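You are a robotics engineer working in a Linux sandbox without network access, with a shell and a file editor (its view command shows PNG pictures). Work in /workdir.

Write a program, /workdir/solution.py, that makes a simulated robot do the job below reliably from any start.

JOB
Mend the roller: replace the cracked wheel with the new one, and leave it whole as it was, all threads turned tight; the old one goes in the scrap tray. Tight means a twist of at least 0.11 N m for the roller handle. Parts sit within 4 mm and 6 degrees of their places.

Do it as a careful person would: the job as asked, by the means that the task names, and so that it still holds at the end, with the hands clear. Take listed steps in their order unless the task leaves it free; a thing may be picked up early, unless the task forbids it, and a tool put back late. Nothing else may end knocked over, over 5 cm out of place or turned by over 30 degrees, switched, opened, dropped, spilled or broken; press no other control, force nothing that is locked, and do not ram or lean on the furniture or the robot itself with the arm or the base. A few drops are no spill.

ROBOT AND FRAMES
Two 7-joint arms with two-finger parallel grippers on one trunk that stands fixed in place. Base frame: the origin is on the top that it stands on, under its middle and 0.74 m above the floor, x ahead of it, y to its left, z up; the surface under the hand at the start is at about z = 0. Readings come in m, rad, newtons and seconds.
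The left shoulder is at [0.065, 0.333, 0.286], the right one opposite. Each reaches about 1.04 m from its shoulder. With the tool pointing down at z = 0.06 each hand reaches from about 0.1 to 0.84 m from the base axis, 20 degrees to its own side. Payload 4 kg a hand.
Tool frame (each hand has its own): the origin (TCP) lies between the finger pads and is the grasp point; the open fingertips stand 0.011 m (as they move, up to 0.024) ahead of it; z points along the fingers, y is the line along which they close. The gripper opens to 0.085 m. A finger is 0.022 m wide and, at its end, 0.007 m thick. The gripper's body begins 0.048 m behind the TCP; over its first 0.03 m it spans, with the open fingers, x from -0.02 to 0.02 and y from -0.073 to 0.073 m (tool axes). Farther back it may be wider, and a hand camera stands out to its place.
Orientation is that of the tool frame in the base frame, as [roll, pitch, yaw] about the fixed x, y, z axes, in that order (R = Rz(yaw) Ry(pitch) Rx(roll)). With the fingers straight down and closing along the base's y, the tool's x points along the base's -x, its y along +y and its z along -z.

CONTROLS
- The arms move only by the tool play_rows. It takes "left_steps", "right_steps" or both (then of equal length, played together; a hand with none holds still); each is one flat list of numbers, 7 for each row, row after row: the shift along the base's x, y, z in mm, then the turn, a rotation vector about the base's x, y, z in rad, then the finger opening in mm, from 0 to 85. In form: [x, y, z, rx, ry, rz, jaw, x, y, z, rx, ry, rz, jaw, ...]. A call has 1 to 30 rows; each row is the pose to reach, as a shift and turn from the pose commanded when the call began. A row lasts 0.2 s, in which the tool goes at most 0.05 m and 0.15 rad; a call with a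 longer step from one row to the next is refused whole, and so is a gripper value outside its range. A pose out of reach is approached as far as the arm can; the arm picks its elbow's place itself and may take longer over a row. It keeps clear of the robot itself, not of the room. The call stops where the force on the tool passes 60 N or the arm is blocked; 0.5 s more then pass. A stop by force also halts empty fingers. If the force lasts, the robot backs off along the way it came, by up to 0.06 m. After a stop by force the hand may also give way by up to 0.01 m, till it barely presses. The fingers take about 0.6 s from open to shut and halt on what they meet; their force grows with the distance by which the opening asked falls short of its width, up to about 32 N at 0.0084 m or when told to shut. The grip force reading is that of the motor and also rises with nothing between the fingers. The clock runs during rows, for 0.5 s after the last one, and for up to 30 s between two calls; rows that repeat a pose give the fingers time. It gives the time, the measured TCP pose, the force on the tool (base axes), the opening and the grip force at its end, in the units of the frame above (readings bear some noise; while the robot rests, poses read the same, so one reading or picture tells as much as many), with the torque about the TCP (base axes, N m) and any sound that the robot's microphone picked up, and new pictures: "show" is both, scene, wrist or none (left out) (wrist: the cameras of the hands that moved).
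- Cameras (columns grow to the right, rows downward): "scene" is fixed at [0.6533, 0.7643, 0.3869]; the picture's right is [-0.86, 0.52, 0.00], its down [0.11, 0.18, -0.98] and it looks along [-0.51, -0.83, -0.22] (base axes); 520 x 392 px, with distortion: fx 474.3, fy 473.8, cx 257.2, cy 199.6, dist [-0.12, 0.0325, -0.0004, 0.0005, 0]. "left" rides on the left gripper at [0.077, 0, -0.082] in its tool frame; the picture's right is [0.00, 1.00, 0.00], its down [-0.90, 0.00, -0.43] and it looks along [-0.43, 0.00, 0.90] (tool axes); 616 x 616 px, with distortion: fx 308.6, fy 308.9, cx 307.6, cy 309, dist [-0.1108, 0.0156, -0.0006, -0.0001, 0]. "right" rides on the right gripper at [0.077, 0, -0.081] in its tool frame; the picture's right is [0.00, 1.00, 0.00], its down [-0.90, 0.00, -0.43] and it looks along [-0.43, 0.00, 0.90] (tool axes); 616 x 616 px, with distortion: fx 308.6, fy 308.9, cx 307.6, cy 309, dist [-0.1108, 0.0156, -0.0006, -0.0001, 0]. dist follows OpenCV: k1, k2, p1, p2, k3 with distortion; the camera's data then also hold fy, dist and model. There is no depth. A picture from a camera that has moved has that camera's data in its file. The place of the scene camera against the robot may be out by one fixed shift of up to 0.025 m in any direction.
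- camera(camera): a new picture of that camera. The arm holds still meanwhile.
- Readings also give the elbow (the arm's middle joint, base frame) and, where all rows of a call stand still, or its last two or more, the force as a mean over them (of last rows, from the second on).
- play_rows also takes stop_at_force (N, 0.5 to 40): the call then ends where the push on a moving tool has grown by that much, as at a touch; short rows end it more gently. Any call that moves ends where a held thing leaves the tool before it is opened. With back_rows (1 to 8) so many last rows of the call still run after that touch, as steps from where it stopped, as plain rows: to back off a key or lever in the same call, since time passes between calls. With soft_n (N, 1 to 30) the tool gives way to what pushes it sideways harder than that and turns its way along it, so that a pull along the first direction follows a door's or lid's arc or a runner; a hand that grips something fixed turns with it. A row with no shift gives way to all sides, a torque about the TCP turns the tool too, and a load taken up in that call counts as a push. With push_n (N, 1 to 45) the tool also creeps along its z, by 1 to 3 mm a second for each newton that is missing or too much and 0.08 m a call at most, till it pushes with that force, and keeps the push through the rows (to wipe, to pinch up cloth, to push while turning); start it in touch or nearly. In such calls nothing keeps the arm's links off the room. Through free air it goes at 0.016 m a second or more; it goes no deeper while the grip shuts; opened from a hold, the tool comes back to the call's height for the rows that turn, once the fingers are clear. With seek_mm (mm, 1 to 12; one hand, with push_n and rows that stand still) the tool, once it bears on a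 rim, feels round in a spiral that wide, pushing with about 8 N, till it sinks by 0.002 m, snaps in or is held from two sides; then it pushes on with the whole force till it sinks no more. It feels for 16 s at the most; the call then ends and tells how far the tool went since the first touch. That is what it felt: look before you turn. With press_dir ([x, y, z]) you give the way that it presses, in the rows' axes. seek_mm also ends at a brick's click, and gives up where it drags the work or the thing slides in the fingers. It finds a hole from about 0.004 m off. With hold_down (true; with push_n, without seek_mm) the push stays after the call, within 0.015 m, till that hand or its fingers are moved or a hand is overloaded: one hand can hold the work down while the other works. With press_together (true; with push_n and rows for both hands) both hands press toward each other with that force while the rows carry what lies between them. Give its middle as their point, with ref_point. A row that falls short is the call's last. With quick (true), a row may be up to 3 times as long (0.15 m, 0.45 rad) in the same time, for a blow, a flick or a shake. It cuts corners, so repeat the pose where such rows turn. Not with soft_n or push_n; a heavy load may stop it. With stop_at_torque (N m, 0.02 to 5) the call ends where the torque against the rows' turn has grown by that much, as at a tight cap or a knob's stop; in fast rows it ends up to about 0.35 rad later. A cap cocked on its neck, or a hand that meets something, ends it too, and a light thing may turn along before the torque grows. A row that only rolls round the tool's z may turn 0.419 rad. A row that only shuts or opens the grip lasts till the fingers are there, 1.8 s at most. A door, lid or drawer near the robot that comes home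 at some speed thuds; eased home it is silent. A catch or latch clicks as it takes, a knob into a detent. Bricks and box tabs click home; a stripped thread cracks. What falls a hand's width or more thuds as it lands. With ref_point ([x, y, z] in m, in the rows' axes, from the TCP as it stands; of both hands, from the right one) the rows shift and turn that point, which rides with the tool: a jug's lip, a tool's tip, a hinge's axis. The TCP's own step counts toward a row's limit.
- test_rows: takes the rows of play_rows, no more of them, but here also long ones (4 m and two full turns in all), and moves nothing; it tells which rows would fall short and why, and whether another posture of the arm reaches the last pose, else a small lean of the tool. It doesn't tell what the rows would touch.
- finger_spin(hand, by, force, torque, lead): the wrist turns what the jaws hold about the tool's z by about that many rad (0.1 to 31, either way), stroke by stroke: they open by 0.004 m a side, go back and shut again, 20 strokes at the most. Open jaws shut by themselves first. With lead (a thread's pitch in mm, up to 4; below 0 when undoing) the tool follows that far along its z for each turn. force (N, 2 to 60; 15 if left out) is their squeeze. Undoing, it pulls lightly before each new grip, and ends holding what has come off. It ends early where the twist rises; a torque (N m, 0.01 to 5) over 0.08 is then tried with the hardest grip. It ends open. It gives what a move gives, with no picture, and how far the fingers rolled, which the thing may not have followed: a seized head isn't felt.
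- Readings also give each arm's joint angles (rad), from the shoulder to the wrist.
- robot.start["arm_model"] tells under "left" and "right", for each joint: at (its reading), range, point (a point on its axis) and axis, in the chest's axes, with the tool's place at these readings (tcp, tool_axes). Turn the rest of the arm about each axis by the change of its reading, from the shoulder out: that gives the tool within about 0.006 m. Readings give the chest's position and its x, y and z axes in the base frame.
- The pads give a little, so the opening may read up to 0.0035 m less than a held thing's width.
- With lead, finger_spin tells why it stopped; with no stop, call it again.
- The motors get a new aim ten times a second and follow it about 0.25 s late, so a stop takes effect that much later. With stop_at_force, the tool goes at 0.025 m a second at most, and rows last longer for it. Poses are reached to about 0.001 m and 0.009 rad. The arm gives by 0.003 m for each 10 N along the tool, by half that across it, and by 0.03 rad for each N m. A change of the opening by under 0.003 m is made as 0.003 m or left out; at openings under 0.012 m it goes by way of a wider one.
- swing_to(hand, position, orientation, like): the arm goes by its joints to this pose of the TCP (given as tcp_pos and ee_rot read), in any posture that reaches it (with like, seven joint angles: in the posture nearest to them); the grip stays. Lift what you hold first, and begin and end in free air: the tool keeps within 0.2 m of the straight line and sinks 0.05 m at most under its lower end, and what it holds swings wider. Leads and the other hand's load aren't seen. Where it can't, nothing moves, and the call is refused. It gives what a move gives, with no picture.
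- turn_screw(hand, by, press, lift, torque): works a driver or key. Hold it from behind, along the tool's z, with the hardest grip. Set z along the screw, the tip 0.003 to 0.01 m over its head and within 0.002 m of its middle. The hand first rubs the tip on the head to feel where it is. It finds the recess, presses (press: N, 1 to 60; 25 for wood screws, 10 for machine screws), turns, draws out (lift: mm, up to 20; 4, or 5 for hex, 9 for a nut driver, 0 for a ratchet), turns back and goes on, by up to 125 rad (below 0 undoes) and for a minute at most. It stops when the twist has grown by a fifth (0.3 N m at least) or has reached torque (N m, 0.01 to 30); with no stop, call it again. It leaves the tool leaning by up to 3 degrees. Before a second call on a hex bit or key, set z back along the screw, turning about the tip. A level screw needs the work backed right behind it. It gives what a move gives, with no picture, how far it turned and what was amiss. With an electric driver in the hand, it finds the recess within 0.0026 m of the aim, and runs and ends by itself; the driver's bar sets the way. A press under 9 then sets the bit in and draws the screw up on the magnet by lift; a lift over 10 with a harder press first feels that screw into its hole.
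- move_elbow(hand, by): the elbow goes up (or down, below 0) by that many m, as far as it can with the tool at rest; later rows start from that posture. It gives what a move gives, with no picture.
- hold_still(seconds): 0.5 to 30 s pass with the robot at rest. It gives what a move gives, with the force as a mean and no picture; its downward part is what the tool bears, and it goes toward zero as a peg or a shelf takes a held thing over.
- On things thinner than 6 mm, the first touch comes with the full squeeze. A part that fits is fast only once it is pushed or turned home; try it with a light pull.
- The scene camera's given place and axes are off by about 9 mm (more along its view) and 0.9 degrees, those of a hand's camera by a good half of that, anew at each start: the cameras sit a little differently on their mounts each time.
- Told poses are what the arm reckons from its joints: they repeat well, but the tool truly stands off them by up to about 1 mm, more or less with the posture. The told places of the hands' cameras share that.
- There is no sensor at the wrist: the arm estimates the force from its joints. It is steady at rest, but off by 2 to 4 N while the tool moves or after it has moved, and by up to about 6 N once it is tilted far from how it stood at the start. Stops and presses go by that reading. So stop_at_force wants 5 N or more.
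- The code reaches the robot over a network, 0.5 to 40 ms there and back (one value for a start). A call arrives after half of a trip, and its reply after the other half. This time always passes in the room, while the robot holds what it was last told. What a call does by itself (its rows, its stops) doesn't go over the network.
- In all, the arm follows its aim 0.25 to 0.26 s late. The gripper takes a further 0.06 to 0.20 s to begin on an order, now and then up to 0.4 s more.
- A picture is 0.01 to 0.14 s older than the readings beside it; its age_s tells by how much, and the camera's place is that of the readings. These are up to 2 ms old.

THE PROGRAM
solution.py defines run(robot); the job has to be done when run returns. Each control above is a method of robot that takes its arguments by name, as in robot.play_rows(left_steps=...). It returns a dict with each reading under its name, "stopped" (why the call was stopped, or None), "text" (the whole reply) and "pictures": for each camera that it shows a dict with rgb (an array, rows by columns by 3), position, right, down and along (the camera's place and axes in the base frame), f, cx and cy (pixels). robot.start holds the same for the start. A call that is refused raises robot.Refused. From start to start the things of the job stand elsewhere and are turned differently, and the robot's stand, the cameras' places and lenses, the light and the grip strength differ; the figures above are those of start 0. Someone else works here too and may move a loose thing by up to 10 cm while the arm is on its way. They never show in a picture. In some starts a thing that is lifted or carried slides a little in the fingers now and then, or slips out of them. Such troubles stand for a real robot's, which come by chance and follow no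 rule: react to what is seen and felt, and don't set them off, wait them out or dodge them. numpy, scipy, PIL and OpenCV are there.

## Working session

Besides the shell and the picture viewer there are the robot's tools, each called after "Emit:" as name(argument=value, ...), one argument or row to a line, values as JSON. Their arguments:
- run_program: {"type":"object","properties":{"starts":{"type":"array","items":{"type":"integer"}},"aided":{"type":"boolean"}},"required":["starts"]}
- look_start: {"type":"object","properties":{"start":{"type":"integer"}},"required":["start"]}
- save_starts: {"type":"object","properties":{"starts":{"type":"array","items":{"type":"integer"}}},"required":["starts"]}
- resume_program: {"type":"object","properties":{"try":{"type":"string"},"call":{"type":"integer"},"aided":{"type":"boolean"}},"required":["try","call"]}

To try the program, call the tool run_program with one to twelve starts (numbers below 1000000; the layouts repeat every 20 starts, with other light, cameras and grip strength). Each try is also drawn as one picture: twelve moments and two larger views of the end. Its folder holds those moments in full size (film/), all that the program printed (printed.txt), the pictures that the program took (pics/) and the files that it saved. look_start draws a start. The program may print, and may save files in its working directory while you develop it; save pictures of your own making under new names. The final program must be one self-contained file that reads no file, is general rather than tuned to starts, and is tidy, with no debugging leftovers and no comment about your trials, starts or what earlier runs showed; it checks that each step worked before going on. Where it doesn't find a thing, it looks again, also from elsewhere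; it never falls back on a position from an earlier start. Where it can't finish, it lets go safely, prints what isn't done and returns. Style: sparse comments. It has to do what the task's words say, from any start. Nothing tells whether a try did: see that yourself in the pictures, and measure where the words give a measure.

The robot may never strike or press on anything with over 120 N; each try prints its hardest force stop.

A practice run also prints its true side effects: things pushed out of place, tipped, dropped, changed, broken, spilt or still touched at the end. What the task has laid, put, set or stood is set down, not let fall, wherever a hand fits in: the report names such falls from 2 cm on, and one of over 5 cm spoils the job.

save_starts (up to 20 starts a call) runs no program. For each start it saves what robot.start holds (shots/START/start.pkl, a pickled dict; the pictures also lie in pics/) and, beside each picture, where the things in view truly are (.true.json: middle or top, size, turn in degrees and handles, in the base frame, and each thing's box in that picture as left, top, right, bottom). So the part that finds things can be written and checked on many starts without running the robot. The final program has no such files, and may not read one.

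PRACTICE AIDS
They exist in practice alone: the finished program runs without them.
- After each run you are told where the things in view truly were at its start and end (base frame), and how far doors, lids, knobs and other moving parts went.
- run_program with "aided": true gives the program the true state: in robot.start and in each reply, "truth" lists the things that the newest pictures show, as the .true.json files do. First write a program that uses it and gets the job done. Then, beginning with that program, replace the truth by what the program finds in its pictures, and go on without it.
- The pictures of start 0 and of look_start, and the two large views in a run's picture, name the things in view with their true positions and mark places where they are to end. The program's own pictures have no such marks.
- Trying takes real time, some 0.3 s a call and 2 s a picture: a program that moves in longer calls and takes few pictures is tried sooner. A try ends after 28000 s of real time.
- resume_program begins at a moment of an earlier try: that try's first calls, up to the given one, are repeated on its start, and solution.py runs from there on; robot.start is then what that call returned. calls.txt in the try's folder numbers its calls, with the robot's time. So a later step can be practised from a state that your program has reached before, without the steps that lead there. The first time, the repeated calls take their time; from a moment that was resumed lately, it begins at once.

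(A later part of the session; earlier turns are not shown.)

View /workdir/runs/035_start44310/film.png

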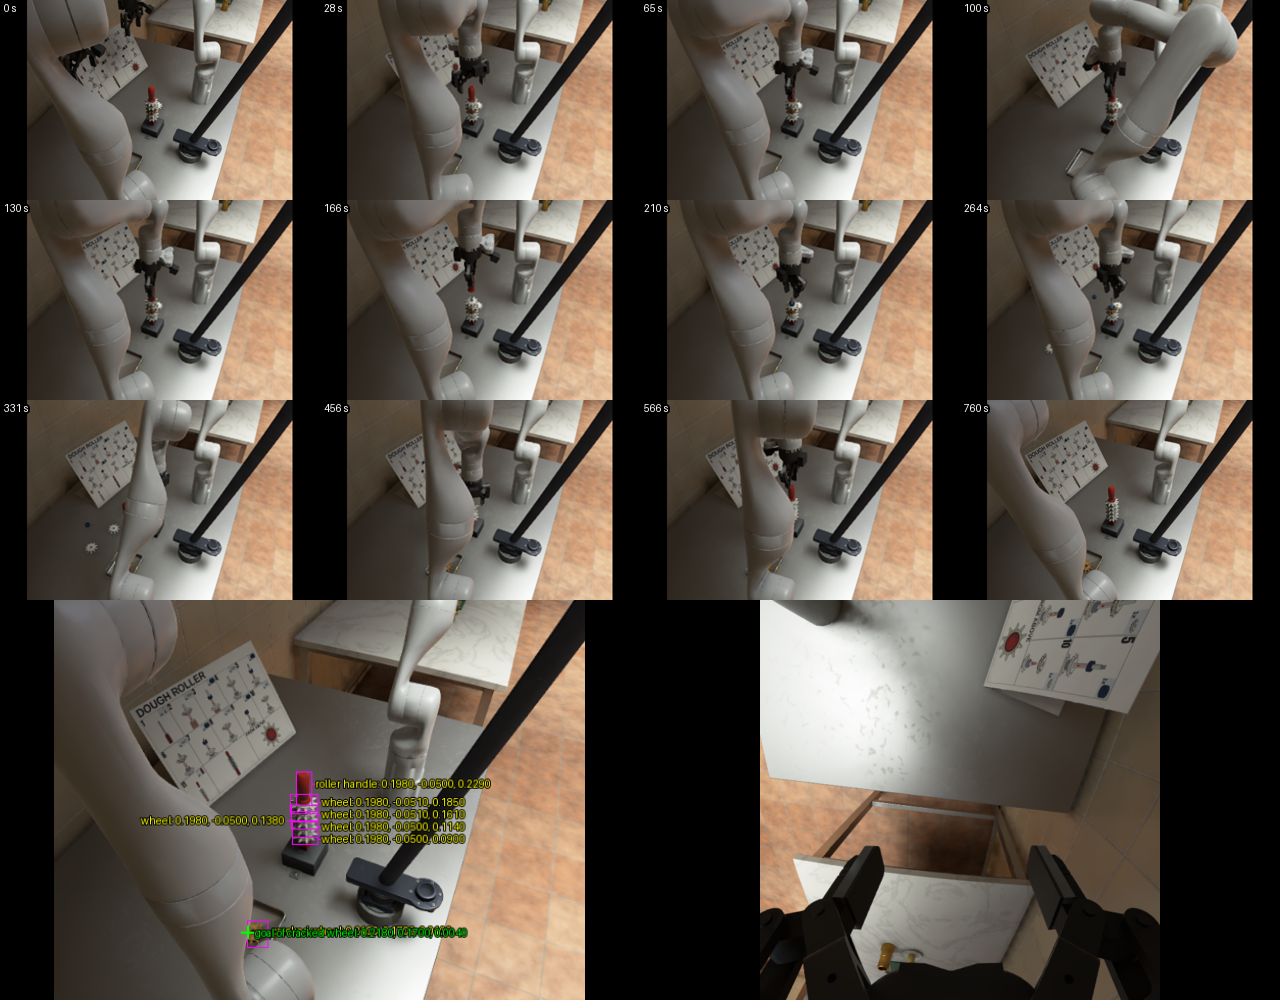

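View /workdir/runs/035_start51316/film.png

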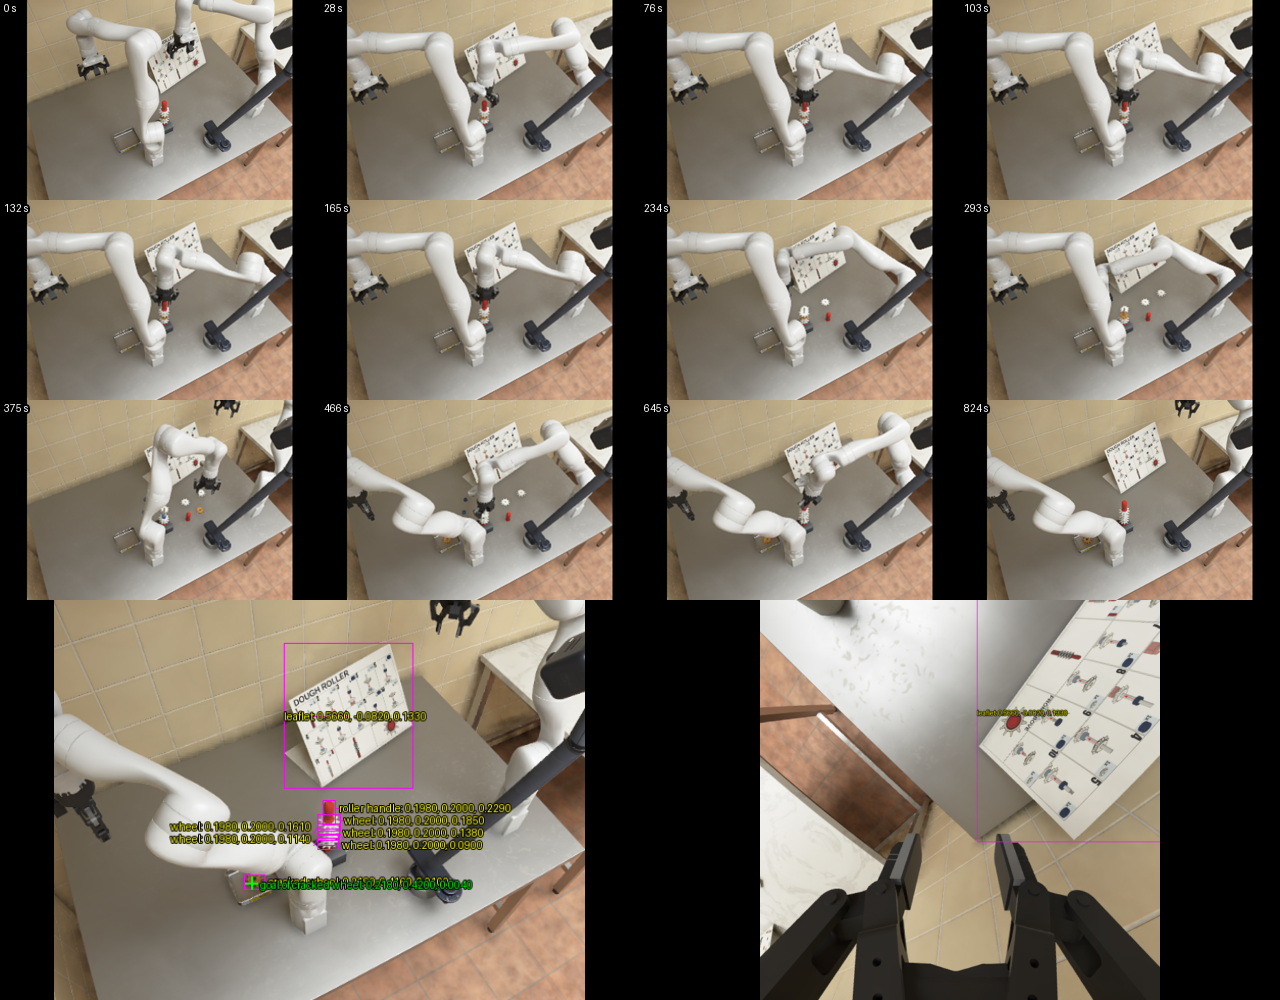

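View /workdir/runs/035_start47319/film.png

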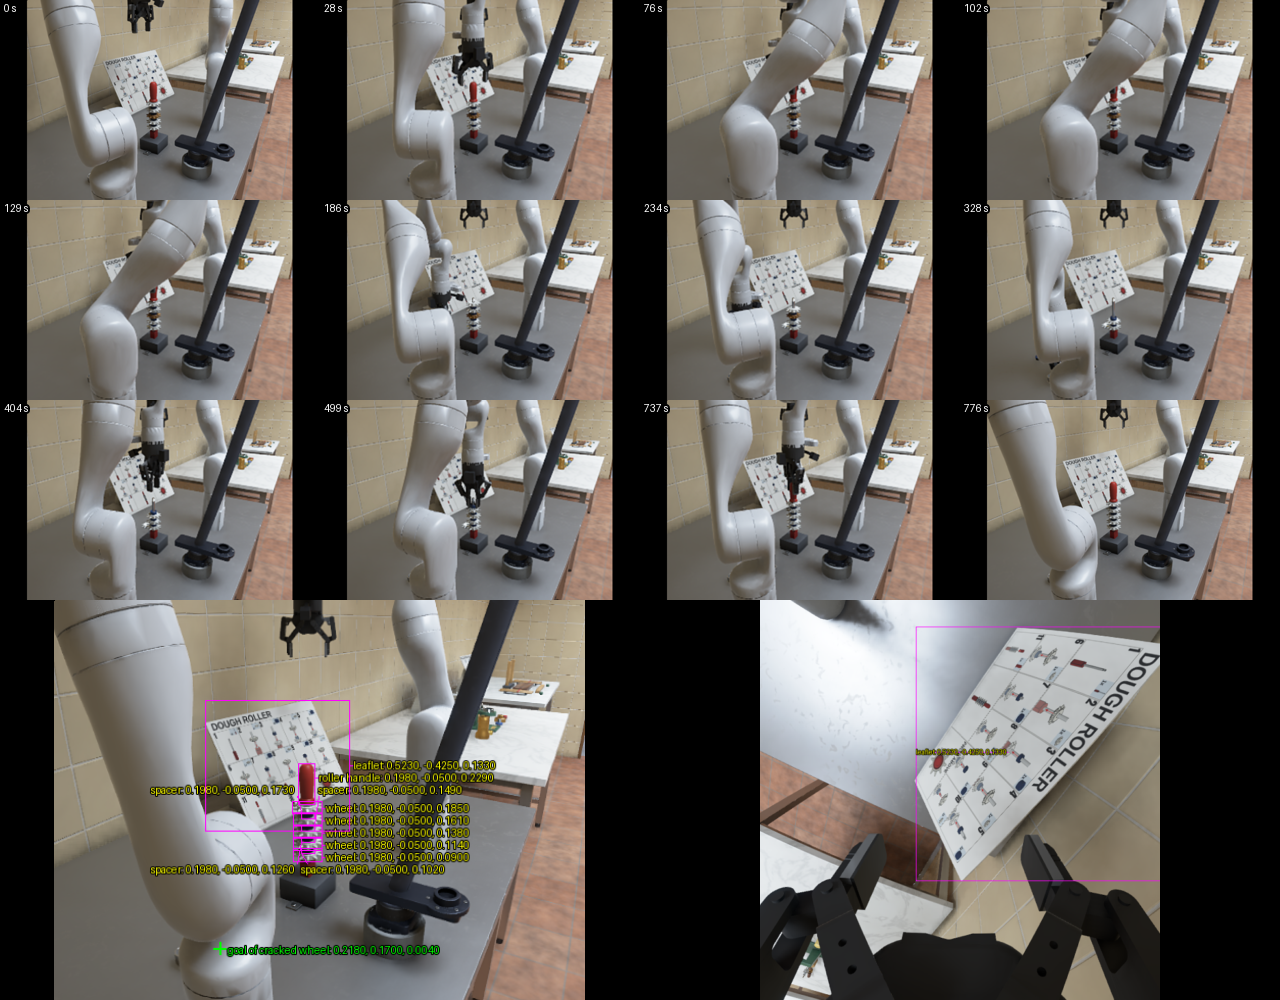

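```bash
cd /workdir && for d in runs/032_* runs/035_*; do echo "$d: $(tr '\n' '|' < $d/printed.txt | cut -c1-260)"; done; ls runs/035_start44310 runs/035_start44310/film; ls runs/035_start44310/pics | tail -8
```

```text
runs/032_start20200: The roller is mended and the cracked wheel lies in the scrap tray.|
runs/032_start21201: The roller is mended and the cracked wheel lies in the scrap tray.|
runs/032_start22205: the cracked wheel was not gripped squarely; looking again|The roller is mended and the cracked wheel lies in the scrap tray.|
runs/032_start23206: The roller is mended and the cracked wheel lies in the scrap tray.|
runs/032_start24207: The roller is mended and the cracked wheel lies in the scrap tray.|
runs/032_start25209: the wheel slipped from the fingers; looking again|The roller is mended and the cracked wheel lies in the scrap tray.|
runs/032_start26212: The roller is mended and the cracked wheel lies in the scrap tray.|
runs/032_start27214: the wheel was not gripped squarely; looking again|The roller is mended and the cracked wheel lies in the scrap tray.|
runs/032_start28215: The roller is mended and the cracked wheel lies in the scrap tray.|
runs/032_start29216: The roller is mended and the cracked wheel lies in the scrap tray.|
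runs/032_start30217: The roller is mended and the cracked wheel lies in the scrap tray.|
runs/032_start31218: The roller is mended and the cracked wheel lies in the scrap tray.|
runs/035_start40302: The roller is mended and the cracked wheel lies in the scrap tray.|
runs/035_start41303: the wheel was not gripped squarely; looking again|The roller is mended and the cracked wheel lies in the scrap tray.|
runs/035_start42304: the spacer slipped from the fingers; looking again|the spacer was not gripped squarely; looking again|The roller is mended and the cracked wheel lies in the scrap tray.|
runs/035_start43308: The roller is mended and the cracked wheel lies in the scrap tray.|
runs/035_start44310: the new wheel was not gripped squarely; looking again|The roller is mended and the cracked wheel lies in the scrap tray.|
runs/035_start45311: The roller is mended and the cracked wheel lies in the scrap tray.|
runs/035_start46313: the spacer was not gripped squarely; looking again|The roller is mended and the cracked wheel lies in the scrap tray.|
runs/035_start47319: the wheel slipped from the fingers; looking again|The roller is mended and the cracked wheel lies in the scrap tray.|
runs/035_start48312: the spacer slipped from the fingers; looking again|The roller is mended and the cracked wheel lies in the scrap tray.|
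runs/035_start49305: The roller is mended and the cracked wheel lies in the scrap tray.|
runs/035_start50307: The roller is mended and the cracked wheel lies in the scrap tray.|
runs/035_start51316: The roller is mended and the cracked wheel lies in the scrap tray.|
runs/035_start44310:
calls.txt
film
film.png
pics
printed.txt
solution.py

runs/035_start44310/film:
00_0s.png
01_28s.png
02_65s.png
03_100s.png
04_130s.png
05_166s.png
06_210s.png
07_264s.png
08_331s.png
09_456s.png
10_566s.png
11_760s.png
520_left.json
520_left.png
532_left.json
532_left.png
545_left.json
545_left.png
549_left.json
549_left.png
```

```bash
cd /workdir && python3 -c "
from PIL import Image
import glob
ims=[]
for s in ('44310','51316'):
    fs=sorted(glob.glob(f'runs/035_start{s}/pics/*.png'), key=lambda f:int(f.split('/')[-1].split('_')[0]))[-3:]
    print(fs)
    ims.append([Image.open(f).convert('RGB').resize((460,460)) for f in fs])
W=Image.new('RGB',(1380,920))
for r,row in enumerate(ims):
    for c,im in enumerate(row): W.paste(im,(c*460,r*460))
W.save('tmp/end035.png')
"; head -5 runs/035_start42304/calls.txt | cut -c1-250; for d in runs/032_* runs/035_*; do n=$(grep -i -c -E "thud|crack|left the tool|slip" $d/calls.txt); echo -n "$(basename $d):$n "; done; echo; grep -i -h -E "thud|left the|slip" runs/032_*/calls.txt runs/035_*/calls.txt | cut -c1-260 | head -20
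```

```text
['runs/035_start44310/pics/532_left.png', 'runs/035_start44310/pics/545_left.png', 'runs/035_start44310/pics/549_left.png']
['runs/035_start51316/pics/554_right.png', 'runs/035_start51316/pics/566_right.png', 'runs/035_start51316/pics/570_right.png']
1 1.3 s test_rows
2 4.6 s play_rows
3 4.7 s test_rows
4 8.1 s play_rows
5 8.8 s play_rows
032_start20200:0 032_start21201:0 032_start22205:0 032_start23206:0 032_start24207:0 032_start25209:0 032_start26212:0 032_start27214:0 032_start28215:0 032_start29216:0 032_start30217:0 032_start31218:0 035_start40302:0 035_start41303:0 035_start42304:0 035_start43308:0 035_start44310:0 035_start45311:0 035_start46313:0 035_start47319:0 035_start48312:0 035_start49305:0 035_start50307:0 035_start51316:0 
```

View /workdir/tmp/end035.png

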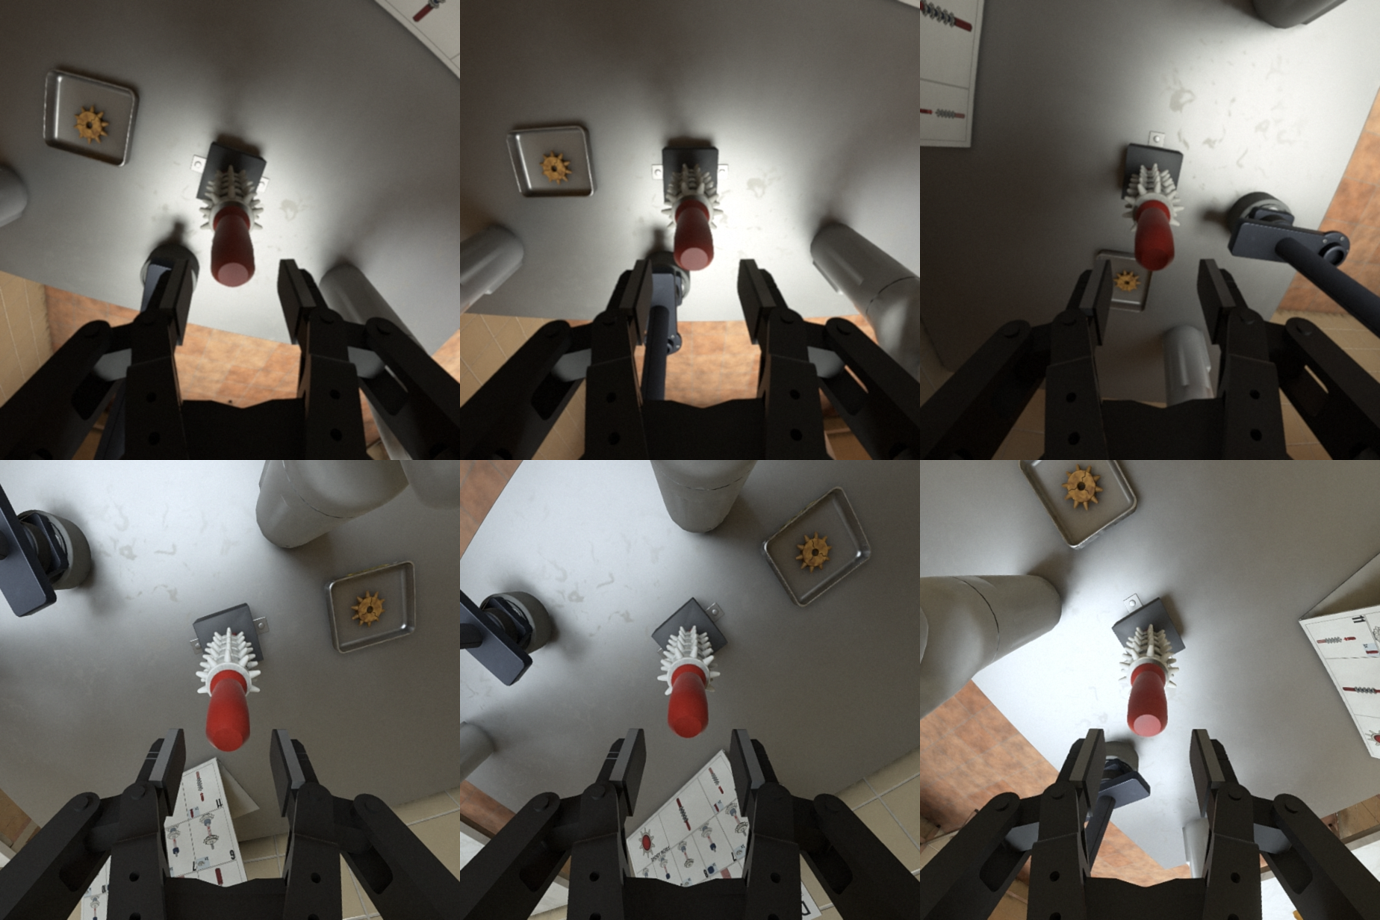

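```bash
cd /workdir && cmp solution.py runs/035_start51316/solution.py && python3 -m py_compile solution.py && echo "solution.py is the tested version"
```

```text
solution.py is the tested version
```

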